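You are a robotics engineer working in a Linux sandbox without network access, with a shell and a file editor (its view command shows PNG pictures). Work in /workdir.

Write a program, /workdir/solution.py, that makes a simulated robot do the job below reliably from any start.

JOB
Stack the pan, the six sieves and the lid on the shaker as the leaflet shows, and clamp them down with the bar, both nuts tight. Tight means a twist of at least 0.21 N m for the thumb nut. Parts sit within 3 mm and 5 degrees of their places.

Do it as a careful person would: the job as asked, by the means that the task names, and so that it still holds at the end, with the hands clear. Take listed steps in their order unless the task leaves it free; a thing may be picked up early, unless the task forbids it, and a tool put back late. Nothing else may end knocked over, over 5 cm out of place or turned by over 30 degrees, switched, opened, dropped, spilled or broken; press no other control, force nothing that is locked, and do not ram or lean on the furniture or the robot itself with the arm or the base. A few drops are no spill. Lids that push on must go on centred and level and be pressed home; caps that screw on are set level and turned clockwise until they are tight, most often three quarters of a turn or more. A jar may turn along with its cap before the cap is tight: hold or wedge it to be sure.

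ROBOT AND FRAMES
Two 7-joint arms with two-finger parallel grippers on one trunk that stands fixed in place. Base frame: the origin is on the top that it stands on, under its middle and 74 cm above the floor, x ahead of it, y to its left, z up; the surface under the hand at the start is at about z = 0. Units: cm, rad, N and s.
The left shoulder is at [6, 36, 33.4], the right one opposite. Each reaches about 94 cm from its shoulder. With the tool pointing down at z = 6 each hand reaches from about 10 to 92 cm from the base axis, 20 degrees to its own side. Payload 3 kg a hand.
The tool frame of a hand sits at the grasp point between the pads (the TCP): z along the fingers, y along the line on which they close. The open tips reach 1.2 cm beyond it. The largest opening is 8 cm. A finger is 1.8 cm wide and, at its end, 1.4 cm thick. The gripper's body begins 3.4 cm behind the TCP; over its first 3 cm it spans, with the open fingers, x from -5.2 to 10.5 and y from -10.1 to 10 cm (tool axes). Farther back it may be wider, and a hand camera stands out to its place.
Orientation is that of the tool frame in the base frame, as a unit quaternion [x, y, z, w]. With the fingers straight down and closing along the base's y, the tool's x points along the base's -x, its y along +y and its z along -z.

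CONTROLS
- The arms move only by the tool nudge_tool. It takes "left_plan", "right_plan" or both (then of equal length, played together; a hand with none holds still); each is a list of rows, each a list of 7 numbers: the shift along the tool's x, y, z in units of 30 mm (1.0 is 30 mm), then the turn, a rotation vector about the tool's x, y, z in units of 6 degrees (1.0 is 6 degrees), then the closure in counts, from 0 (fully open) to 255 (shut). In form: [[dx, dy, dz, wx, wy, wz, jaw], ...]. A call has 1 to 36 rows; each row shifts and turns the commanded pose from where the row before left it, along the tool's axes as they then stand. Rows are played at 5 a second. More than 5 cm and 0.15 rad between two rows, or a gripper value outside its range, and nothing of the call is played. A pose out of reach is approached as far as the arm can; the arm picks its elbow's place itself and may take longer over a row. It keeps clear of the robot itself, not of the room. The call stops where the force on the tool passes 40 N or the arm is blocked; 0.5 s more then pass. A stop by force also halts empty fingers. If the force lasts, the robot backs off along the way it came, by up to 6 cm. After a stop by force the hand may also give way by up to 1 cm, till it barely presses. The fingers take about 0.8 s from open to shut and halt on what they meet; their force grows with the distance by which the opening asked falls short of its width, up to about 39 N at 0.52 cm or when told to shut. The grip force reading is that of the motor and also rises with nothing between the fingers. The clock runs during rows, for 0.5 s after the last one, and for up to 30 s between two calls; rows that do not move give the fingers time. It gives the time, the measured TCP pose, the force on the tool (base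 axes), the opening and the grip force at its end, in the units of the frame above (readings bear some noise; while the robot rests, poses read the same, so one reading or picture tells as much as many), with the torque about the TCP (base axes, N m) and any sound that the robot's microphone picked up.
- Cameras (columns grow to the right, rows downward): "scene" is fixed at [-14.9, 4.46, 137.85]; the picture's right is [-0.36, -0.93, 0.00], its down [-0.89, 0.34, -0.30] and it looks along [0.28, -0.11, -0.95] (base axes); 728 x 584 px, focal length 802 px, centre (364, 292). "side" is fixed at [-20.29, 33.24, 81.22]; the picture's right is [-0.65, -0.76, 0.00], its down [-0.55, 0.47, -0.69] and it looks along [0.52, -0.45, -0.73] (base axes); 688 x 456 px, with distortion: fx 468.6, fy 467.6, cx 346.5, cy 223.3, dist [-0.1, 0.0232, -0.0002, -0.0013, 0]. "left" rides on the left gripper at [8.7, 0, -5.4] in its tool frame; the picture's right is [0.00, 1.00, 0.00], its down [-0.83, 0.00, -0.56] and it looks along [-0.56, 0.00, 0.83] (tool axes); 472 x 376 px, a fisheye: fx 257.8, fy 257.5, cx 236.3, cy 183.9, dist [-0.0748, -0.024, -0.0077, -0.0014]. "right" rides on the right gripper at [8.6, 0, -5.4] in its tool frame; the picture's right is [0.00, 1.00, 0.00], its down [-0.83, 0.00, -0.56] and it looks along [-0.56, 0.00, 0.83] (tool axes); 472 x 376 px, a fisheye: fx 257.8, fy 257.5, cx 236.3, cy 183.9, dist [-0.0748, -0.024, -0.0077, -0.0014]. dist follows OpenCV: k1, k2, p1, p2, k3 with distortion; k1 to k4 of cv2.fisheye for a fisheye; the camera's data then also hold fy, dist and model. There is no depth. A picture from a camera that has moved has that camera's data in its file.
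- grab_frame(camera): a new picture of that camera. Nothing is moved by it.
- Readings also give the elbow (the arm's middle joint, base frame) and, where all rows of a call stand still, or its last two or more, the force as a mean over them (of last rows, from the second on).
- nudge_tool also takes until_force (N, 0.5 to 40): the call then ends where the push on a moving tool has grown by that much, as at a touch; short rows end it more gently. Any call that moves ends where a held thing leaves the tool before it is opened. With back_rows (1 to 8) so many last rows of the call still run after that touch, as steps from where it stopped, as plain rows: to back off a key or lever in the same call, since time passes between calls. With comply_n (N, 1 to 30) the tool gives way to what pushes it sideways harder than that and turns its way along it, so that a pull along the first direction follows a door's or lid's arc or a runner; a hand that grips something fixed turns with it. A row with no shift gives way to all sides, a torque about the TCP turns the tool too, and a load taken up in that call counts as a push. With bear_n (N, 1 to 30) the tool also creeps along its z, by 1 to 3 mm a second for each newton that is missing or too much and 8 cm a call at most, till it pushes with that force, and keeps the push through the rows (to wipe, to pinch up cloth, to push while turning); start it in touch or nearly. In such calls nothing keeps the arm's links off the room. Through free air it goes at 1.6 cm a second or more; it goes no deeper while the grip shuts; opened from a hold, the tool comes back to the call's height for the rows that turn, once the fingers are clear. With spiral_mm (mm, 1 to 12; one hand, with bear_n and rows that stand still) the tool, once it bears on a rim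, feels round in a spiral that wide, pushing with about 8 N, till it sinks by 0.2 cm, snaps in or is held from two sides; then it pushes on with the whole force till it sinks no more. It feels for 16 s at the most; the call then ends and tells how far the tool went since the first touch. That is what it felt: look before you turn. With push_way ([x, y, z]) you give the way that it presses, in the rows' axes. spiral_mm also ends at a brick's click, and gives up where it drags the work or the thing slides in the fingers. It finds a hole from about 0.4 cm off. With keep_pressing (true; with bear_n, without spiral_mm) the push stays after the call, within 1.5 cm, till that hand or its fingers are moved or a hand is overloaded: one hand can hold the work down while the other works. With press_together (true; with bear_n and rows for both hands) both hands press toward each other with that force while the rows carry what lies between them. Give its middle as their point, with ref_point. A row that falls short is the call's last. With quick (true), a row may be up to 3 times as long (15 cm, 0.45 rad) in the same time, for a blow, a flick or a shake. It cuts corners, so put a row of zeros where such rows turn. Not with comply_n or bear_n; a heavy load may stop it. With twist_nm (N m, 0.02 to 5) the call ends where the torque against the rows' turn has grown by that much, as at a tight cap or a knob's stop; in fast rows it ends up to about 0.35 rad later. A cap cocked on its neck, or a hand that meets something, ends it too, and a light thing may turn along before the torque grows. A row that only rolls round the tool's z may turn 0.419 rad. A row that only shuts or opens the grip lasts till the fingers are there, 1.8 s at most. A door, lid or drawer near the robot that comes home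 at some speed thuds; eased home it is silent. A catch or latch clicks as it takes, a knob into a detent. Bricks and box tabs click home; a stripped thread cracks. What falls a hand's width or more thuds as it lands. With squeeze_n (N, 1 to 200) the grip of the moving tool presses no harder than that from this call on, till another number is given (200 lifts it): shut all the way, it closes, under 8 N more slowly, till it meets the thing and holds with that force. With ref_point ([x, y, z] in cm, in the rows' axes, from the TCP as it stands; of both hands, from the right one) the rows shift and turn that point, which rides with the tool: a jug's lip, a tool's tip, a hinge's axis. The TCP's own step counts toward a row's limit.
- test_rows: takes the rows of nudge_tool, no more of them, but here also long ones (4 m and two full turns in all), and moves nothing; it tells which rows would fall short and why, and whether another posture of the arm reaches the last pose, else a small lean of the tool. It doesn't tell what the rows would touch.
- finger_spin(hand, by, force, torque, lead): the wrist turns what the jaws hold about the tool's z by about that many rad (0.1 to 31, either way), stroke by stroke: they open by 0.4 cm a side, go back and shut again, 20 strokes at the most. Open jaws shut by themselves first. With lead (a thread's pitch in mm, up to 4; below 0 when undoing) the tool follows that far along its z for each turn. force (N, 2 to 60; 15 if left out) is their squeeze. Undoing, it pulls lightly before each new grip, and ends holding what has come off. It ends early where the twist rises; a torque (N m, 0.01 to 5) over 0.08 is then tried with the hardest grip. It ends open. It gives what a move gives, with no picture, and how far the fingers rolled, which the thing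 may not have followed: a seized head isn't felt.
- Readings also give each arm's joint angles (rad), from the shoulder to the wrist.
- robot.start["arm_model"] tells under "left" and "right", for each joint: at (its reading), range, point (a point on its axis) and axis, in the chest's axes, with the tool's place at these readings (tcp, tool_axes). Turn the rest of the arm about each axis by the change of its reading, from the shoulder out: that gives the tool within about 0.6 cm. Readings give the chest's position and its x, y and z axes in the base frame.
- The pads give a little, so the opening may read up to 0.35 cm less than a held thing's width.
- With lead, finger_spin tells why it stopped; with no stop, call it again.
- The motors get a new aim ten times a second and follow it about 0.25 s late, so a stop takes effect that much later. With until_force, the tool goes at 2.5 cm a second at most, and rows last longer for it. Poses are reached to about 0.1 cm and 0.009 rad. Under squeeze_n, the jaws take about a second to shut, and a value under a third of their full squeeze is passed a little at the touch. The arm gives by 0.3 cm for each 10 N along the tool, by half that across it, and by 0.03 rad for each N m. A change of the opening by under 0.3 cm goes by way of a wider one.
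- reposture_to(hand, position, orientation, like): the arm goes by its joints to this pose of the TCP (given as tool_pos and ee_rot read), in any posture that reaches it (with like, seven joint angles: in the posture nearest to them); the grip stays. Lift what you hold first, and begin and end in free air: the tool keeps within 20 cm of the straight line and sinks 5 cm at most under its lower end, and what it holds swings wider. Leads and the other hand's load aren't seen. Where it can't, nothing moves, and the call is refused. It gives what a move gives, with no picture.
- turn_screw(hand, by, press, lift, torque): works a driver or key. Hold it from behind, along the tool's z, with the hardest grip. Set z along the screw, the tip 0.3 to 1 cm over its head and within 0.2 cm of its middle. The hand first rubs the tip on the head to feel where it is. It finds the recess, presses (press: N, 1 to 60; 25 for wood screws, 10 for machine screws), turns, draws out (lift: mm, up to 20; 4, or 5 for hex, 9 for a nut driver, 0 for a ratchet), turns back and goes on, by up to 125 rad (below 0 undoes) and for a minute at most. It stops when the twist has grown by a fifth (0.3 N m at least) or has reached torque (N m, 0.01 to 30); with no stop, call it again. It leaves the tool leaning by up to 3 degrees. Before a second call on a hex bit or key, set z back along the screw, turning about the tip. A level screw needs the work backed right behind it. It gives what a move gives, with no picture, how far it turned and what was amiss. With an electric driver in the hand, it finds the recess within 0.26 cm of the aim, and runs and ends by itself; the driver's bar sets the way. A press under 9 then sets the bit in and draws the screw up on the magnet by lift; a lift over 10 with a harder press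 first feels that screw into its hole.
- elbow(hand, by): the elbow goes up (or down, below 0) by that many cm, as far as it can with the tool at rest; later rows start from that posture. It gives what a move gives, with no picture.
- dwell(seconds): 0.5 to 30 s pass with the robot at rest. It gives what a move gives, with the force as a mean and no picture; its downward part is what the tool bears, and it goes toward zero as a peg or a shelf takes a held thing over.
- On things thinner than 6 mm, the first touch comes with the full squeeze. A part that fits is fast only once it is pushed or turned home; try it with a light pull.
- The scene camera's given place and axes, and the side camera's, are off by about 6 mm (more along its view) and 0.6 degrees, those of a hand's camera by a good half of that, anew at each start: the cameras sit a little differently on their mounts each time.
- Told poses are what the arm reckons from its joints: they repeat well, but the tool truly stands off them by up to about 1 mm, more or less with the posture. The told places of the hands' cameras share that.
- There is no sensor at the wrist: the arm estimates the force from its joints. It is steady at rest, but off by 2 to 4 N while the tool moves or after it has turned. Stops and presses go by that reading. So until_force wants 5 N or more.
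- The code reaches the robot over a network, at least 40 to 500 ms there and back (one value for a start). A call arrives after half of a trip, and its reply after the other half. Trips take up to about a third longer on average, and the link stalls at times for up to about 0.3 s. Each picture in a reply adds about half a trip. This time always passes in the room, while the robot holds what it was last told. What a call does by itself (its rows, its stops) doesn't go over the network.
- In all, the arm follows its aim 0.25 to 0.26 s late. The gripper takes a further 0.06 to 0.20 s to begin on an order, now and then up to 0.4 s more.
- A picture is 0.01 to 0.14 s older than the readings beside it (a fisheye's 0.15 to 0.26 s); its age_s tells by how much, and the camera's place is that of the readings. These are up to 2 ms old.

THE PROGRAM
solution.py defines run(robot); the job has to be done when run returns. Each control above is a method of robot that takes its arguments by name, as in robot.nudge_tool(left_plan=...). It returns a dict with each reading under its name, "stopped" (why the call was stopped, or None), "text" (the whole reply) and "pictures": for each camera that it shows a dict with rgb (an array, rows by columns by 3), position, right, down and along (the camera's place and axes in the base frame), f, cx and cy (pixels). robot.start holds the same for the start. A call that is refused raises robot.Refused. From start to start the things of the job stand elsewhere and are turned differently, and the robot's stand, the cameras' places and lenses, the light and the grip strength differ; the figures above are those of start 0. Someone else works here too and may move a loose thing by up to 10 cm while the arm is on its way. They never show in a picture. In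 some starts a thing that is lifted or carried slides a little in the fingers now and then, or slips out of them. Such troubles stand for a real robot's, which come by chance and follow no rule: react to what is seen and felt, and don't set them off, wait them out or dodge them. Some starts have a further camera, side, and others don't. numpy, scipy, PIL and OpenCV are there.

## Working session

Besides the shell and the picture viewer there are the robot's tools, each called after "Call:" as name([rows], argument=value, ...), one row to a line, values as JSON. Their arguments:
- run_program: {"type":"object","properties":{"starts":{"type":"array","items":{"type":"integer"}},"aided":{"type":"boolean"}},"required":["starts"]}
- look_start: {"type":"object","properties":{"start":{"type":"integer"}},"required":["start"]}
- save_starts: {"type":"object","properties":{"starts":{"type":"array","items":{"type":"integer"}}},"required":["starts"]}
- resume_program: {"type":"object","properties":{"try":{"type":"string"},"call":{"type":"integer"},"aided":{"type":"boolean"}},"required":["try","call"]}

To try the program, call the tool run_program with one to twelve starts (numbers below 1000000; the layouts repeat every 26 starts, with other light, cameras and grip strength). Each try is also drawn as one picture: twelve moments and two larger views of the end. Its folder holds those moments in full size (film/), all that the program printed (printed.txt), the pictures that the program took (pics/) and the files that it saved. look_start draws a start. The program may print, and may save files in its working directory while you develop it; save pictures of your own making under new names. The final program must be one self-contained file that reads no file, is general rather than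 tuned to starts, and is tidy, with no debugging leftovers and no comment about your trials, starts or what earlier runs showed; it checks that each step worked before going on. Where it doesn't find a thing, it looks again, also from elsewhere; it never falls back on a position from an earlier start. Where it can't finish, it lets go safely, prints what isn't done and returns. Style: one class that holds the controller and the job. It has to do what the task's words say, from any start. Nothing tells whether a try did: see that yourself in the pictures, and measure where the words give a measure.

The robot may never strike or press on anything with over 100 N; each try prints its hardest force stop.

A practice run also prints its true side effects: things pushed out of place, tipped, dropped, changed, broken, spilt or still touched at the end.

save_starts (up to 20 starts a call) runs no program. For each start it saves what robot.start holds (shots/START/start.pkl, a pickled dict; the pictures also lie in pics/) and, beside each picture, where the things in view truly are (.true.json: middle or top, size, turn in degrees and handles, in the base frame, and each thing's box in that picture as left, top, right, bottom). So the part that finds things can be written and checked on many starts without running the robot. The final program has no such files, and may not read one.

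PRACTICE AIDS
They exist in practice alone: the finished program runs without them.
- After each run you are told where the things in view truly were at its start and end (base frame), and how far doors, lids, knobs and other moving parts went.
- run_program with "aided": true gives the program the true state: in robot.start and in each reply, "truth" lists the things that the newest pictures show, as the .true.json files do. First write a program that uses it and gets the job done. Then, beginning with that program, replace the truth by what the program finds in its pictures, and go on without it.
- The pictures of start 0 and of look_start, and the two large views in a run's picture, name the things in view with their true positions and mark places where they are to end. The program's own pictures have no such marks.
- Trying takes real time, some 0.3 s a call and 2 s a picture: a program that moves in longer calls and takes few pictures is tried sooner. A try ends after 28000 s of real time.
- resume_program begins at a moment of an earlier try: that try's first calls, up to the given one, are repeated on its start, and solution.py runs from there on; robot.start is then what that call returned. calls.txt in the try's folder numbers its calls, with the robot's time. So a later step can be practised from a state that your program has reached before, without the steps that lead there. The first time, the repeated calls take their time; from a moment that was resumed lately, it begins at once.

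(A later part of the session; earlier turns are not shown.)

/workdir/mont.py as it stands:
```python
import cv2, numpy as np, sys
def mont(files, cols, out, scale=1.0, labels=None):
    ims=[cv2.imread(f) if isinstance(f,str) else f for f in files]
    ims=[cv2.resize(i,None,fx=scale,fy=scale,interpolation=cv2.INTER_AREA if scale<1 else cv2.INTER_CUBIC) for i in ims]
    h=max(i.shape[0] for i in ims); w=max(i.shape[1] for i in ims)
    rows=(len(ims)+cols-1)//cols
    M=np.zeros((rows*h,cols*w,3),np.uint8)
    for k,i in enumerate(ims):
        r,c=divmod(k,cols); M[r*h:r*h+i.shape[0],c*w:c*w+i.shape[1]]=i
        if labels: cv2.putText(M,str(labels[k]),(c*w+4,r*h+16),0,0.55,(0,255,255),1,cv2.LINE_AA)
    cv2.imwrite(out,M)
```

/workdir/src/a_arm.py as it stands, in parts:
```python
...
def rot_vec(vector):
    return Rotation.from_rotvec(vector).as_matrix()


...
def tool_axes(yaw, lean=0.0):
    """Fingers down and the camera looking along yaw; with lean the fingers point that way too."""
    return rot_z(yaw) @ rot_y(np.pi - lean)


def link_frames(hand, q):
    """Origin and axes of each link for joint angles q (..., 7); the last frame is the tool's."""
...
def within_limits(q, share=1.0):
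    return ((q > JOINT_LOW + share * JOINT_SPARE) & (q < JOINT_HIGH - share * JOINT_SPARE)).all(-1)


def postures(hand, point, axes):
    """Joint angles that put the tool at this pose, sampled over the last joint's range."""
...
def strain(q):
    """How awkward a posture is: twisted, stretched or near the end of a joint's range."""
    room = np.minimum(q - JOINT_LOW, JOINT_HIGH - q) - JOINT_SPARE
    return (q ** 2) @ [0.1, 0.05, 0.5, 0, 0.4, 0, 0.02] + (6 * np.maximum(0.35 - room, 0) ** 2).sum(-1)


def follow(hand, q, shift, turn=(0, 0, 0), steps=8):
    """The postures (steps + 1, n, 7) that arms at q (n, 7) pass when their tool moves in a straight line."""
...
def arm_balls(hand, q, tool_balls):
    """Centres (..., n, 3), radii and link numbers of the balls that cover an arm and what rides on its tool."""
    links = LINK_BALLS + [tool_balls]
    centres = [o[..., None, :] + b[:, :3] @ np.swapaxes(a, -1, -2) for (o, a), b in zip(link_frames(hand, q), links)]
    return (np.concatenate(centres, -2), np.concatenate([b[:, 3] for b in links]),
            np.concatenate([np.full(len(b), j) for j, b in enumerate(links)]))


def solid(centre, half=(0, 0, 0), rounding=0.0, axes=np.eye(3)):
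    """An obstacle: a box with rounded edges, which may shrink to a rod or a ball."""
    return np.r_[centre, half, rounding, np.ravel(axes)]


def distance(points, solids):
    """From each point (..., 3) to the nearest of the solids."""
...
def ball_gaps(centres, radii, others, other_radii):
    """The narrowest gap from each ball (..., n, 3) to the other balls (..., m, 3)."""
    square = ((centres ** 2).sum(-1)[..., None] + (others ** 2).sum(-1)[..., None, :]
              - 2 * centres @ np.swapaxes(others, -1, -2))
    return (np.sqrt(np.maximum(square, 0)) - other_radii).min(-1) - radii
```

View /workdir/v/a.png

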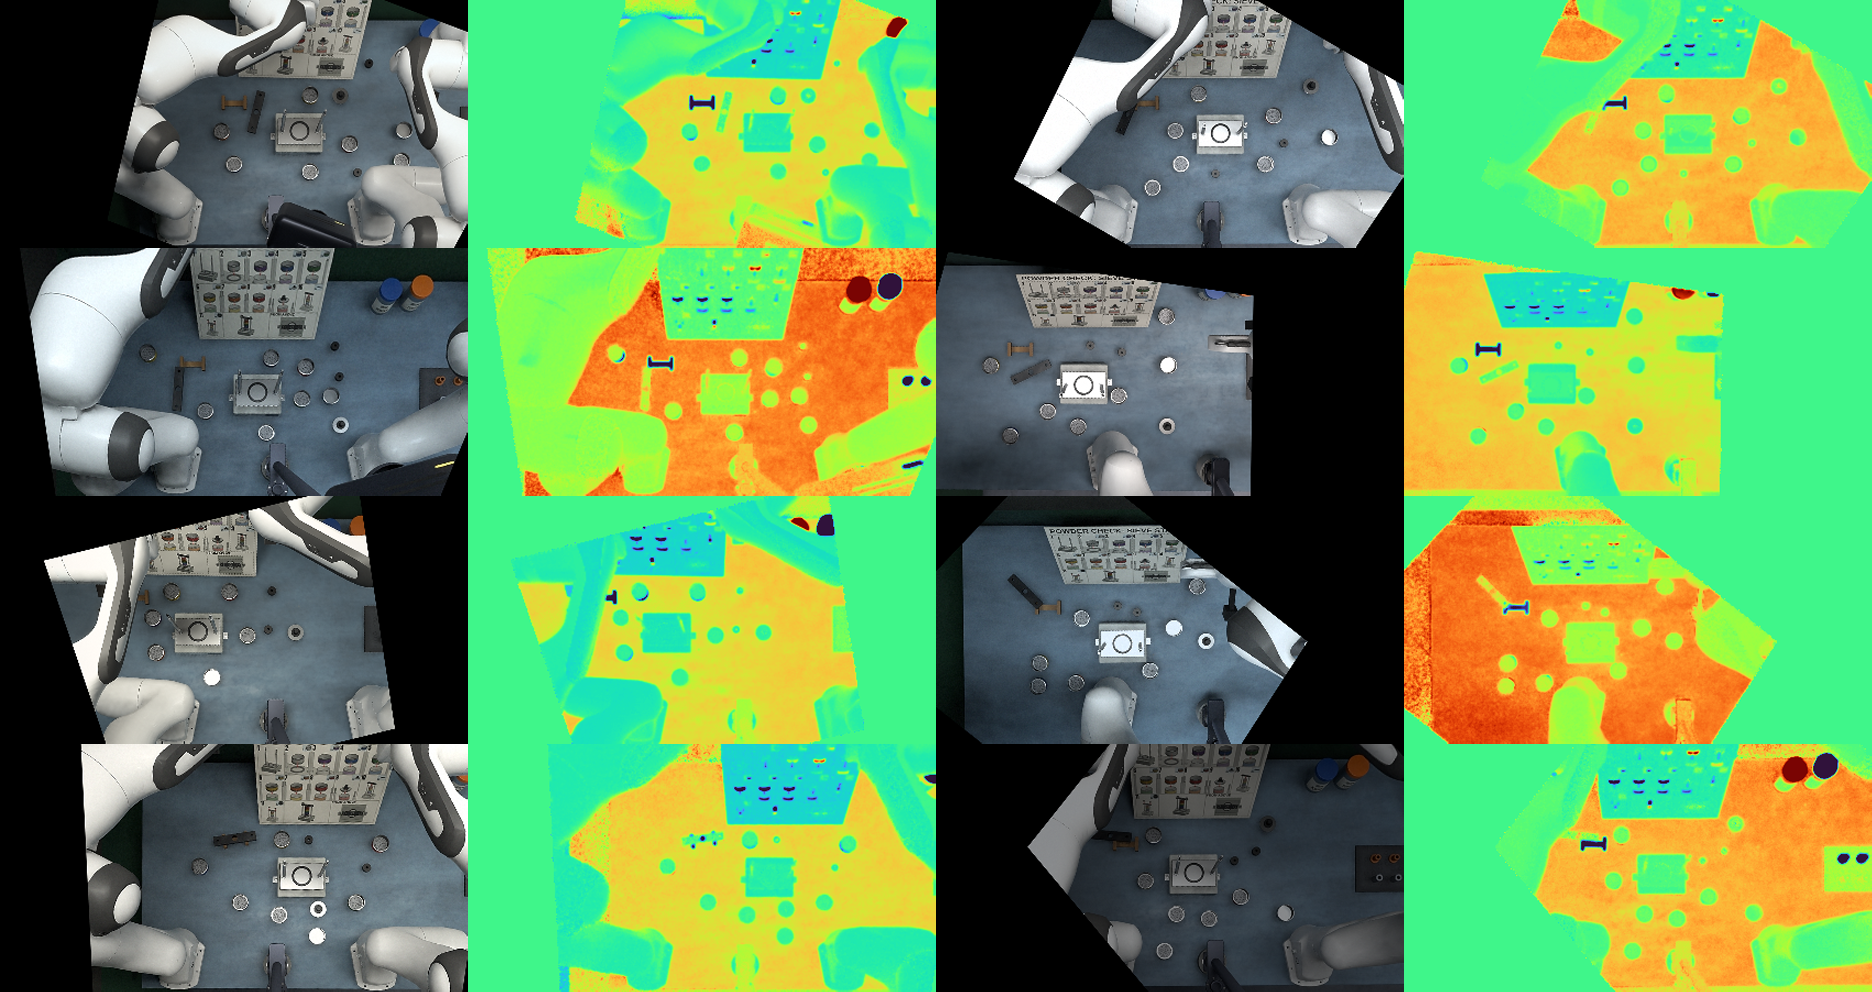

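```bash
cd /workdir; cat > src/b_see.py <<'E'

# ---------------------------------------------------------------- the things

DISC_RADIUS = 2.95
RING_INNER, RING_OUTER, RING_TOP = 2.78, 3.44, 5.9
PLATE_HALF, PLATE_TOP = (4.7, 7.7), 5.55
BOX_HALF, BOX_TOP = (7.0, 8.5), 4.5
STUD_SPAN, STUD_TOP = 6.35, 24.0

# ---------------------------------------------------------------- the cameras

CELL = 0.25
MAP_X, MAP_Y = np.arange(-8, 72, CELL), np.arange(-70, 100, CELL)
MAP = np.stack(np.meshgrid(MAP_X, MAP_Y, indexing="ij"), -1)


def as_view(picture):
    """A picture as the camera data and log colours that the functions below work on."""
    light = np.log(picture["rgb"].astype(np.float32) + 8)
    height, width = light.shape[:2]
    view = dict(origin=np.array(picture["position"], float), light=light, model=picture.get("model"),
                axes=np.stack([picture["right"], picture["down"], picture["along"]], 1), dist=picture.get("dist"),
                focal=np.array([picture["f"], picture.get("fy", picture["f"])]),
                centre=np.array([picture["cx"], picture["cy"]]), usable=np.zeros((height, width), np.float32))
    view["usable"][2:-2, 2:-2] = 1
    if view["model"] == "fisheye":
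        v, u = np.mgrid[:height, :width]
        view["usable"] *= (np.hypot(u - width / 2, v - height / 2) < 0.48 * width) & (v < 0.9 * height)
    return view


def remounted(view, mount):
    """The view with its camera shifted and turned on its mount (six numbers, in the camera's axes)."""
    return dict(view, origin=view["origin"] + view["axes"] @ mount[:3], axes=view["axes"] @ rot_vec(mount[3:]))


def project(view, points):
    """Pixels of points (..., 3); those behind the camera or far aside fall outside the picture."""
    local = (points - view["origin"]) @ view["axes"]
    k, aside = view["dist"], np.hypot(local[..., 0], local[..., 1]) + 1e-9
    angle = np.arctan2(aside, local[..., 2])
    if view["model"] == "fisheye":
        a2 = angle * angle
        flat = local[..., :2] * (angle * (1 + a2 * (k[0] + a2 * (k[1] + a2 * (k[2] + a2 * k[3])))) / aside)[..., None]
    else:
        flat = local[..., :2] / np.maximum(local[..., 2:], 1e-3)
        if k is not None:
            r2 = np.minimum((flat ** 2).sum(-1, keepdims=True), 4)
            flat = (flat * (1 + r2 * (k[0] + r2 * (k[1] + r2 * k[4])) + 2 * (flat @ [k[3], k[2]])[..., None])
                    + r2 * [k[3], k[2]])
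    return np.where(angle[..., None] < 1.2, view["centre"] + view["focal"] * flat, -100)


def sample(image, pixels, method=cv2.INTER_LINEAR):
    grid = pixels.astype(np.float32).reshape(len(pixels), -1, 2)
    return cv2.remap(image, grid, None, method).reshape(pixels.shape[:-1] + image.shape[2:])


def at_height(xy, z):
    return np.concatenate([xy, np.broadcast_to(z, np.shape(xy)[:-1])[..., None]], -1)


def kernel_grid(reach):
    steps = np.arange(-round(reach / CELL), round(reach / CELL) + 1) * CELL
    return np.meshgrid(steps, steps, indexing="ij")


def mean_over(image, shape):
    """For each cell of a map, the mean of the map over a shape centred there."""
    return cv2.filter2D(image, -1, (shape / shape.sum()).astype(np.float32), borderType=cv2.BORDER_CONSTANT)


def find_ring(view):
    """How well the best dark ring on a colourless plate shows, and its middle."""
    pixels = project(view, at_height(MAP, RING_TOP))
    light, usable = sample(view["light"], pixels), sample(view["usable"], pixels)
    grey = light.mean(2)
    x, y = kernel_grid(5)
    radius, sector = np.hypot(x, y), np.floor((np.arctan2(y, x) / np.pi + 1) * 4) % 8
    contrast = []
    for k in range(8):
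        inside, ring, outside = (mean_over(grey, (sector == k) & (radius > low) & (radius < high))
                                 for low, high in ((1.4, 2.4), (2.8, 3.4), (3.8, 4.6)))
        contrast.append(np.minimum(inside, outside) - ring)
    score = np.sort(contrast, 0)[1:4].mean(0) * (mean_over(usable, radius < 5) > 0.99)
    best = np.unravel_index(score.argmax(), score.shape)
    return float(score[best]), MAP[best].copy()

E
cat > dev/lib.py <<'E'
import sys,pickle,time,json,glob
sys.path[:0]=['/workdir']
exec(''.join(open(f).read() for f in sorted(glob.glob('/workdir/src/[a-y]_*.py'))))
from mont import mont
np.set_printoptions(precision=2,suppress=True,linewidth=170)
def start(i): return pickle.load(open(f'/workdir/shots/{i}/start.pkl','rb'))
def truth(i):
    T=[]
    for j in (i,i+26):
      for f in sorted(glob.glob(f'/workdir/shots/{j}/pics/*.true.json')):
        for t in json.load(open(f))['things']:
            if not any(u['name']==t['name'] and u['centre']==t['centre'] for u in T): T.append(t)
    return T
E
cat > dev/u1.py <<'E'
from lib import *
for i in range(46):
    s=start(i); o=[]
    t=time.time()
    for c in s['pictures']:
        sc,p=find_ring(as_view(s['pictures'][c])); o.append(f'{c} {sc:.2f} {p}')
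    print(i,' | '.join(o),round(time.time()-t,1))
E
cd dev; python u1.py
```

```text
0 scene 0.82 [31.   -8.25] | right 0.42 [30.75 -8.5 ] | left 0.07 [ 44.25 -11.  ] | side 0.32 [30.75 -8.5 ] 1.7
1 scene 0.83 [31.   1.5] | right 0.11 [ 49.25 -35.5 ] | left 0.11 [63.25 18.  ] | side 0.39 [31.25  1.25] 1.7
2 scene 0.73 [30.5 -7.5] | right 0.47 [31.   -8.75] | left 0.08 [35.25 29.75] | side 0.54 [31.   -8.25] 1.7
3 scene 0.92 [32.75 -3.25] | right 0.18 [45.5   6.75] | left 0.15 [44.25 11.5 ] | side 0.38 [30.75 -3.25] 1.7
4 scene 1.09 [32.25 -3.5 ] | right 0.08 [45.5   1.25] | left 0.08 [65.25 11.25] | side 0.12 [ 0.  -1.5] 1.7
5 scene 0.83 [32. -3.] | right 0.07 [ 44.75 -13.25] | left 0.08 [65.  -6.5] | side 0.57 [31.5  -3.75] 1.7
6 scene 1.06 [31. -3.] | right 0.40 [31.25 -3.5 ] | left 0.06 [ 63.5 -23. ] | side 0.27 [ 20.25 -21.5 ] 1.7
7 scene 0.74 [29.5   6.25] | right 0.10 [62.25  3.  ] | left 0.19 [64.   21.25] | side 0.58 [31.    6.25] 1.7
8 scene 0.79 [28.75  7.25] | right 0.09 [60.25  3.75] | left 0.04 [52.75 27.  ] | side 0.39 [31.25  6.5 ] 1.7
9 scene 0.80 [30.75 -4.75] | right 0.08 [61.5  -3.75] | left 0.12 [62. 15.] | side 0.41 [30.75 -3.75] 1.7
10 scene 1.07 [31.25  6.  ] | right 0.11 [44.75 -1.75] | left 0.13 [45.25 19.  ] | side 0.36 [31.25  5.75] 1.7
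11 scene 0.72 [29. -2.] | right 0.08 [55.5 -4. ] | left 0.13 [64.25  8.25] | side 0.43 [30.75 -4.25] 1.7
12 scene 0.88 [26.    6.75] | right 0.06 [61.75 23.5 ] | left 0.16 [39.    4.25] | side 0.41 [25.5   6.75] 1.7
13 scene 0.97 [29.5  16.75] | right 0.03 [ 63.25 -24.75] | left 0.41 [30.75 16.5 ] | side 0.39 [31.5  14.75] 1.7
14 scene 1.26 [29.75  6.75] | right 0.06 [ 62.75 -34.25] | left 0.17 [41.5  17.25] | side 0.32 [31.25  5.25] 1.7
15 scene 0.86 [31.25 46.25] | right 0.12 [65.25 40.75] | left 0.22 [30.75 46.25] | side 0.15 [23.75 30.75] 1.8
16 scene 1.12 [30.25  7.5 ] | right 0.05 [63.25 -1.  ] | left 0.43 [31.    7.25] | side 0.33 [30.75  6.25] 1.7
17 scene 0.89 [31.   -3.75] | right 0.07 [61.5  -7.75] | left 0.10 [65.25 15.  ] | side 0.50 [30.75 -3.5 ] 1.7
18 scene 0.78 [31.   16.75] | right 0.09 [ 63.  -24.5] | left 0.56 [30.75 16.75] | side 0.47 [31.5  14.75] 1.7
19 scene 1.11 [29.25  8.25] | right 0.05 [54.    4.25] | left 0.03 [66.  6.] | side 0.39 [31.   6.5] 1.7
20 scene 0.72 [31.  6.] | right 0.06 [ 57.25 -12.25] | left 0.12 [62.5  17.75] | side 0.28 [31.5  6.5] 1.7
21 scene 0.86 [29.5 27.5] | right 0.09 [66.5  12.75] | left 0.49 [31. 26.] | side 0.44 [31.5  26.75] 1.8
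22 scene 0.74 [27.   32.25] | right 0.08 [44.75  4.5 ] | left 0.28 [25.75 32.  ] | side 0.07 [25.  30.5] 1.8
23 scene 0.93 [30.75 -3.5 ] | right 0.08 [43.5   1.75] | left 0.13 [44.    5.75] | side 0.23 [30.   -5.25] 1.8
24 scene 1.20 [31.   -9.25] | right 0.09 [ 66.5  -29.25] | left 0.19 [62.75 -1.  ] | side 0.28 [30.   -9.75] 1.8
25 scene 0.89 [26.75  0.  ] | right 0.08 [57.5   0.75] | left 0.17 [58.25 18.5 ] | side 0.46 [25.5   0.75] 1.8
26 scene 0.81 [30.25 -7.5 ] | right 0.06 [ 65.   -11.75] | left 0.08 [ 44.5 -11.5] | side 0.15 [38.5   0.75] 1.8
27 scene 0.99 [32.   2.5] | right 0.09 [ 50.25 -35.25] | left 0.09 [ 66.25 -18.  ] | side 0.35 [30.25  1.25] 1.8
28 scene 1.15 [30.25 -7.  ] | right 0.06 [55.5   5.25] | left 0.08 [55.75 -0.25] | side 0.17 [ 12.75 -11.  ] 1.8
29 scene 0.96 [30.75 -3.75] | right 0.14 [45.   5.5] | left 0.13 [45. 12.] | side 0.25 [31.25 -4.5 ] 1.8
30 scene 0.98 [30.25 -3.5 ] | right 0.09 [66.25 10.25] | left 0.19 [63.5  11.25] | side 0.34 [30.75 -3.  ] 1.8
31 scene 0.59 [30.75 -4.  ] | right 0.09 [ 61.75 -44.75] | left 0.16 [44.   -9.25] | side 0.19 [31.75 -3.75] 1.8
32 scene 1.04 [30.75 -2.5 ] | right 0.10 [ 62.75 -56.25] | left 0.08 [ 37.75 -20.  ] | side 0.40 [31. -3.] 1.8
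33 scene 0.98 [32.  7.] | right 0.09 [63.25  3.25] | left 0.10 [44.75 22.5 ] | side 0.37 [31.5   7.75] 1.8
34 scene 0.84 [31.5  7.5] | right 0.08 [61.5  5. ] | left 0.08 [60. 21.] | side 0.21 [ 24.5 -35. ] 1.8
35 scene 0.72 [30.5  -4.25] | right 0.06 [ 55.25 -13.75] | left 0.14 [61.75 14.  ] | side 0.31 [31.5  -3.75] 1.8
36 scene 0.77 [32.25  7.25] | right 0.16 [45.75 14.25] | left 0.18 [43.5  3.5] | side 0.52 [30.    6.25] 1.7
37 scene 0.92 [30.75 -4.25] | right 0.04 [57.  -4.5] | left 0.11 [58.5  11.25] | side 0.31 [31.5 -4.5] 1.5
38 scene 0.81 [26.    8.25] | right 0.06 [40.  -0.5] | left 0.16 [59.25 20.5 ] | side 0.41 [26.    6.75] 1.8
39 scene 0.76 [30.75 17.5 ] | right 0.06 [66.   35.75] | left 0.52 [30.5 16.5] | side 0.40 [32.   16.25] 1.6
40 scene 0.93 [30.75  6.  ] | right 0.05 [ 63.  -34.5] | left 0.14 [41. 16.] | side 0.39 [31.25  5.  ] 1.6
41 scene 0.73 [30.75 47.25] | right 0.17 [27.   31.75] | left 0.27 [31.25 46.75] | side 0.74 [31.25 46.75] 1.6
42 scene 1.03 [30.75  6.5 ] | right 0.08 [44.75 12.75] | left 0.11 [43.25 18.25] | side 0.33 [31.75  5.75] 1.5
43 scene 0.80 [31.25 -3.5 ] | right 0.07 [ 44.5 -13. ] | left 0.05 [64.25 16.  ] | side 0.50 [30.5 -4. ] 1.5
44 scene 0.67 [31.   18.25] | right 0.10 [59.25 31.  ] | left 0.27 [31.  16.5] | side 0.52 [32.75 14.5 ] 1.5
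45 scene 1.05 [30.   7.5] | right 0.11 [61.    0.25] | left 0.48 [31.5   6.25] | side 0.24 [31.25  6.  ] 1.5
```

```bash
cd /workdir; cat > dev/u2.py <<'E'
from lib import *
SHK={0:(31,-8.5),1:(31,1.5),2:(31,-8.5),3:(31,-3.5),4:(31,-3.5),5:(31,-3.5),6:(31,-3.5),7:(31,6.5),8:(31,6.5),9:(31,-3.5),10:(31,6.5),11:(31,-3.5),12:(26,6.5),13:(31,16.5),14:(31,6.5),15:(31,46.5),16:(31,6.5),17:(31,-3.5),18:(31,16.5),19:(31,6.5),20:(31,6.5),21:(31,26.5),22:(26,31.5),23:(31,-3.5),24:(31,-8.5),25:(26,1.5)}
if __name__=='__main__':
  for c in sorted(set(SHK.values()))+[(31,36.5),(26,36.5),(26,21.5),(26,41.5),(36,36.5)]:
    rods=[solid((c[0],c[1]+s*6.35,14),(0,0,9.6),.5) for s in(1,-1)]
    print(c)
    for h in HANDS:
        o=[]
        for yaw in(54,126,-54,-126):
            Q=postures(h,np.array([*c,8.3]),tool_axes(np.radians(yaw)))
            if not len(Q): o.append(f'{yaw}: -'); continue
            P=follow(h,Q,[0,0,22.7]); ok=within_limits(P,.9).all(0)
            C,r,l=arm_balls(h,P,HAND_BALLS)
            g=(distance(C,rods)-r)[...,l<6].min((0,2))
            own=ball_gaps(C[...,l>=5,:],r[l>=5],C[...,l<2,:],r[l<2]).min((0,2))
            st=strain(P).max(0); cost=np.where(ok&(g>.8)&(own>1),st,99); k=cost.argmin()
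            o.append(f'{yaw}: {cost[k]:.2f} g{g[k]:.1f} own{own[k]:.0f}' if cost[k]<99 else f'{yaw}: no (best g {g[ok&(own>1)].max() if (ok&(own>1)).any() else -9:.1f})')
        print('   ',h,' | '.join(o))
E
cd dev; python u2.py
```

```text
(26, 1.5)
    left 54: 2.42 g1.5 own12 | 126: 0.63 g0.8 own17 | -54: 0.42 g0.9 own17 | -126: 0.45 g0.9 own17
    right 54: 0.28 g0.8 own21 | 126: 0.31 g0.9 own21 | -54: 2.47 g1.5 own18 | -126: 0.47 g0.8 own21
(26, 6.5)
    left 54: 2.42 g1.5 own8 | 126: 0.87 g0.8 own14 | -54: 0.66 g0.9 own14 | -126: 0.70 g0.9 own14
    right 54: 0.32 g0.8 own25 | 126: 0.35 g0.9 own25 | -54: 2.54 g1.5 own23 | -126: 0.51 g0.8 own25
(26, 31.5)
    left 54: no (best g -9.0) | 126: no (best g -9.0) | -54: no (best g -9.0) | -126: no (best g -9.0)
    right 54: 0.68 g0.8 own40 | 126: 0.72 g0.9 own40 | -54: 2.38 g1.4 own40 | -126: 0.86 g0.8 own40
(31, -8.5)
    left 54: 2.60 g1.5 own24 | 126: 0.48 g0.8 own29 | -54: 0.23 g0.9 own29 | -126: 0.26 g0.9 own29
    right 54: 0.38 g1.1 own16 | 126: 0.42 g1.1 own16 | -54: 1.08 g1.2 own17 | -126: 0.90 g1.2 own17
(31, -3.5)
    left 54: 2.55 g1.5 own20 | 126: 0.43 g0.8 own25 | -54: 0.16 g0.9 own25 | -126: 0.19 g0.9 own25
    right 54: 0.14 g0.8 own20 | 126: 0.18 g0.9 own20 | -54: 2.45 g1.5 own17 | -126: 0.48 g0.9 own20
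(31, 1.5)
    left 54: 2.49 g1.5 own15 | 126: 0.39 g0.8 own22 | -54: 0.12 g0.9 own22 | -126: 0.15 g0.9 own22
    right 54: 0.11 g0.8 own25 | 126: 0.14 g0.9 own25 | -54: 2.53 g1.5 own21 | -126: 0.33 g0.8 own25
(31, 6.5)
    left 54: 2.42 g1.5 own11 | 126: 0.70 g1.0 own19 | -54: 0.27 g0.9 own19 | -126: 0.30 g0.9 own19
    right 54: 0.16 g0.8 own29 | 126: 0.19 g0.9 own29 | -54: 2.58 g1.5 own26 | -126: 0.38 g0.8 own29
(31, 16.5)
    left 54: 2.39 g1.5 own4 | 126: no (best g 0.3) | -54: 2.38 g1.5 own4 | -126: 2.45 g1.5 own4
    right 54: 0.28 g0.8 own35 | 126: 0.31 g0.9 own35 | -54: 2.19 g1.5 own34 | -126: 0.48 g0.8 own35
(31, 26.5)
    left 54: no (best g -9.0) | 126: no (best g -9.0) | -54: no (best g -9.0) | -126: no (best g -9.0)
    right 54: 0.41 g0.8 own39 | 126: 0.44 g0.9 own39 | -54: 1.89 g1.5 own39 | -126: 0.61 g0.8 own39
(31, 46.5)
    left 54: - | 126: - | -54: - | -126: -
    right 54: - | 126: - | -54: - | -126: -
(31, 36.5)
    left 54: no (best g -9.0) | 126: no (best g -9.0) | -54: no (best g -9.0) | -126: no (best g -9.0)
    right 54: 0.96 g0.8 own42 | 126: 1.00 g0.9 own42 | -54: no (best g -9.0) | -126: 1.10 g0.8 own42
(26, 36.5)
    left 54: no (best g -9.0) | 126: no (best g -9.0) | -54: no (best g -9.0) | -126: no (best g -9.0)
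    right 54: 0.94 g0.8 own42 | 126: 0.99 g0.9 own42 | -54: no (best g -9.0) | -126: 1.12 g0.8 own42
(26, 21.5)
    left 54: no (best g -9.0) | 126: no (best g -9.0) | -54: no (best g -9.0) | -126: no (best g -9.0)
    right 54: 0.51 g0.8 own36 | 126: 0.54 g0.9 own36 | -54: 2.39 g1.5 own37 | -126: 0.67 g0.8 own36
(26, 41.5)
    left 54: no (best g -9.0) | 126: no (best g -9.0) | -54: no (best g -9.0) | -126: no (best g -9.0)
    right 54: - | 126: - | -54: - | -126: -
(36, 36.5)
    left 54: 2.92 g1.0 own3 | 126: 2.94 g1.0 own3 | -54: 2.86 g1.0 own6 | -126: 2.96 g0.9 own7
    right 54: no (best g -9.0) | 126: no (best g -9.0) | -54: no (best g -9.0) | -126: no (best g -9.0)
```

```bash
cd /workdir; cat > dev/u3.py <<'E'
from lib import *
import lib
lib.JOINT_SPARE[:]=0.0
c=(31,46.5); h='left'
rods=[solid((c[0],c[1]+s*6.35,14),(0,0,9.6),.5) for s in(1,-1)]
for z in (8.3,12,16,22,28,31):
  print('z',z)
  for yaw in(54,126,-54,-126):
    Q=postures(h,np.array([*c,z]),tool_axes(np.radians(yaw)))
    if not len(Q): continue
    C,r,l=arm_balls(h,Q,HAND_BALLS)
    g=(distance(C,rods)-r)[...,l<6].min(-1)
    own=ball_gaps(C[...,l>=5,:],r[l>=5],C[...,l<2,:],r[l<2]).min(-1)
    room=np.minimum(Q-JOINT_LOW,JOINT_HIGH-Q)
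    for sel in (Q[:,4]>0,Q[:,4]<0):
        m=np.where(sel,room.min(1),-1); k=m.argmax()
        if sel.any() and (z==8.3 or yaw==-54): print(yaw,Q[k],'room',room[k].min().round(2),room[k].argmin()+1,'g',g[k].round(1),'own',own[k].round(1),'elbow',link_frames(h,Q[k])[3][0].round(0))
E
cd dev; python u3.py
```

```text
z 8.3
54 [-0.98  0.27  0.72  2.61  2.63 -0.37 -1.99] room 0.2 6 g 1.5 own 12.8 elbow [19. 45. 62.]
54 [ 0.17  0.27 -0.7   2.61 -2.65 -0.37 -3.18] room 0.21 6 g 0.8 own 12.8 elbow [21. 39. 62.]
126 [-0.95  0.27  0.69  2.6   2.66 -0.37 -0.77] room 0.21 5 g 1.5 own 10.9 elbow [19. 45. 62.]
126 [ 0.16  0.27 -0.7   2.6  -2.65 -0.37 -1.92] room 0.21 6 g 0.8 own 11.2 elbow [21. 39. 62.]
-54 [-1.27  0.36  1.08  2.67  2.3  -0.43 -3.5 ] room 0.14 6 g 1.5 own 10.6 elbow [17. 48. 62.]
-54 [ 0.17  0.27 -0.71  2.61 -2.64 -0.37  1.21] room 0.21 6 g 0.8 own 11.2 elbow [21. 39. 62.]
-126 [-0.97  0.27  0.71  2.61  2.64 -0.37  1.14] room 0.21 6 g 1.5 own 13.2 elbow [19. 45. 62.]
-126 [ 0.17  0.27 -0.71  2.61 -2.64 -0.37 -0.05] room 0.21 6 g 0.8 own 13.3 elbow [21. 39. 62.]
z 12
-54 [ 1.72  1.14 -1.65  3.    1.43  1.16 -2.21] room 0.04 4 g 3.1 own 1.0 elbow [10.  7. 47.]
-54 [ 0.54  0.21 -1.06  2.6  -2.73 -0.47  1.32] room 0.11 6 g 3.1 own 10.2 elbow [19. 37. 63.]
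z 16
-54 [ 1.73  1.45 -1.75  2.99  1.37  1.47 -2.21] room 0.04 4 g 6.1 own 1.5 elbow [ 9.  4. 39.]
-54 [-2.49  1.67  1.7   2.99 -1.46  1.69 -0.44] room 0.05 4 g 6.1 own 4.8 elbow [-14.  62.  31.]
z 22
-54 [ 1.65  1.63 -1.95  2.94  1.21  1.71 -2.24] room 0.1 2 g 11.4 own 4.1 elbow [11.  4. 35.]
-54 [-2.45  1.61  1.96  2.94 -1.2   1.69 -0.44] room 0.1 4 g 11.4 own 5.3 elbow [-14.  62.  35.]
z 28
-54 [ 1.64  1.52 -2.18  2.86  0.97  1.68 -2.21] room 0.18 4 g 14.3 own 4.5 elbow [11.  4. 40.]
-54 [-2.45  1.51  2.18  2.86 -0.96  1.67 -0.48] room 0.18 4 g 16.1 own 5.5 elbow [-14.  61.  40.]
z 31
-54 [ 1.66  1.45 -2.28  2.81  0.86  1.67 -2.17] room 0.23 4 g 14.4 own 4.8 elbow [10.  5. 42.]
-54 [-2.42  1.49  2.27  2.8  -0.88  1.71 -0.48] room 0.23 2 g 15.9 own 5.6 elbow [-13.  61.  41.]
```

```bash
cd /workdir; cat > dev/u3.py <<'E'
from lib import *
import lib
lib.JOINT_SPARE[:]=0.0
h='left'
def show(tag,p,R):
    Q=postures(h,np.array(p,float),R)
    if not len(Q): print(tag,p,'-'); return
    C,r,l=arm_balls(h,Q,HAND_BALLS)
    own=ball_gaps(C[...,l>=5,:],r[l>=5],C[...,l<2,:],r[l<2]).min(-1)
    room=np.minimum(Q-JOINT_LOW,JOINT_HIGH-Q)-[.27,.27,.27,.1,.27,.2,.27]
    k=np.where(own>1,room.min(1),-9).argmax()
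    print(tag,p,Q[k],'room',room[k].min().round(2),room[k].argmin()+1,'own',own[k].round(1),'elbow',link_frames(h,Q[k])[3][0].round(0))
for z in (24,27,30):
  for yaw in (0,90,180,-90): show(f'nut {yaw}',[31,40.15,z],tool_axes(np.radians(yaw)))
for z in (24,30): show('nut',[31,52.85,z],tool_axes(0.))
for z in (23,29):
  for yaw in (90,-90):
    for lean in (0,-20): show(f'bar {yaw} {lean}',[31,46.5,z],tool_axes(np.radians(yaw),np.radians(lean)))
for c in ((31,46.5),(26,31.5)):
  for z in (8,20,30): show('lean',[*c,z],tool_axes(0.,np.radians(-45)))
E
cd dev; python u3.py
```

```text
nut 0 [31, 40.15, 24] [ 2.01  1.49 -2.11  2.97  1.03  1.58 -0.98] room -0.04 4 own 4.1 elbow [-1.  5. 40.]
nut 90 [31, 40.15, 24] [ 2.03  1.47 -2.12  2.98  1.01  1.56  0.6 ] room -0.04 4 own 4.1 elbow [-1.  5. 41.]
nut 180 [31, 40.15, 24] [-2.35  1.48  2.12  2.98 -1.02  1.56 -2.5 ] room -0.04 4 own 6.4 elbow [-11.  63.  41.]
nut -90 [31, 40.15, 24] [ 2.04  1.45 -2.13  2.98  1.    1.54 -2.53] room -0.04 4 own 4.2 elbow [-2.  5. 41.]
nut 0 [31, 40.15, 27] [ 2.03  1.44 -2.23  2.93  0.9   1.57 -0.95] room 0.0 4 own 3.9 elbow [-2.  6. 42.]
nut 90 [31, 40.15, 27] [ 2.05  1.42 -2.24  2.94  0.88  1.55  0.64] room 0.0 4 own 4.5 elbow [-2.  6. 43.]
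nut 180 [31, 40.15, 27] [-2.37  1.43  2.24  2.93 -0.89  1.56 -2.53] room 0.0 4 own 8.0 elbow [-11.  62.  43.]
nut -90 [31, 40.15, 27] [-2.35  1.45  2.23  2.93 -0.9   1.58 -0.95] room 0.01 4 own 3.4 elbow [-11.  62.  42.]
nut 0 [31, 40.15, 30] [ 2.04  1.4  -2.34  2.88  0.79  1.58 -0.91] room 0.05 4 own 4.4 elbow [-2.  6. 44.]
nut 90 [31, 40.15, 30] [ 2.06  1.38 -2.35  2.88  0.77  1.57  0.67] room 0.05 4 own 4.7 elbow [-3.  7. 45.]
nut 180 [31, 40.15, 30] [-2.38  1.39  2.35  2.88 -0.78  1.57 -2.57] room 0.05 4 own 8.4 elbow [-12.  61.  45.]
nut -90 [31, 40.15, 30] [-2.37  1.4   2.34  2.88 -0.79  1.59 -0.98] room 0.05 2 own 3.6 elbow [-11.  61.  44.]
nut [31, 52.85, 24] [ 0.51 -1.36 -1.11  2.84 -1.07  1.5   0.24] room 0.09 4 own 8.6 elbow [-17.  57.  44.]
nut [31, 52.85, 30] [ 0.46 -1.27 -0.91  2.77 -0.86  1.51  0.17] room 0.17 4 own 8.7 elbow [-17.  55.  47.]
bar 90 0 [31, 46.5, 23] [ 1.74  1.43 -2.05  2.94  1.07  1.52  0.35] room -0.0 4 own 4.6 elbow [ 8.  4. 42.]
bar 90 -20 [31, 46.5, 23] [ 1.41  1.31 -2.05  2.82  1.08  1.81  0.13] room 0.12 4 own 7.3 elbow [18.  8. 45.]
bar -90 0 [31, 46.5, 23] [-2.52  1.46  2.04  2.94 -1.09  1.56 -1.13] room -0.01 2 own 5.0 elbow [-15.  60.  40.]
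bar -90 -20 [31, 46.5, 23] [-2.33  1.47  2.12  2.99 -1.29  1.77 -0.91] room -0.05 4 own 3.5 elbow [-10.  63.  41.]
bar 90 0 [31, 46.5, 29] [ 1.78  1.34 -2.28  2.86  0.84  1.53  0.42] room 0.08 4 own 7.2 elbow [ 6.  6. 46.]
bar 90 -20 [31, 46.5, 29] [ 1.46  1.24 -2.24  2.74  0.9   1.84  0.2 ] room 0.2 4 own 6.8 elbow [16.  9. 49.]
bar -90 0 [31, 46.5, 29] [ 0.59 -1.37 -0.88  2.86 -0.85  1.55 -1.2 ] room 0.08 4 own 5.3 elbow [-15.  58.  45.]
bar -90 -20 [31, 46.5, 29] [-2.36  1.39  2.34  2.9  -1.07  1.76 -0.98] room 0.03 4 own 4.0 elbow [-11.  61.  45.]
lean [31, 46.5, 8] [-1.71  0.99  1.3   2.52 -0.94  1.62  0.53] room 0.42 4 own 15.6 elbow [10. 64. 49.]
lean [31, 46.5, 20] [-1.92  1.02  1.69  2.51 -0.75  1.88  0.53] room 0.43 4 own 10.4 elbow [ 5. 64. 51.]
lean [31, 46.5, 30] [-2.04  0.93  1.95  2.42 -0.54  2.03  0.46] room 0.52 4 own 11.7 elbow [ 2. 60. 55.]
lean [26, 31.5, 8] [ 1.79  1.14 -1.35  2.69  1.    1.66 -0.73] room 0.24 4 own 10.4 elbow [ 7.  6. 45.]
lean [26, 31.5, 20] [ 1.96  1.17 -1.76  2.69  0.71  1.89 -0.73] room 0.24 4 own 3.9 elbow [ 3.  7. 47.]
lean [26, 31.5, 30] [ 2.04  1.11 -2.05  2.6   0.46  2.04 -0.7 ] room 0.34 4 own 5.9 elbow [ 0.  9. 51.]
```

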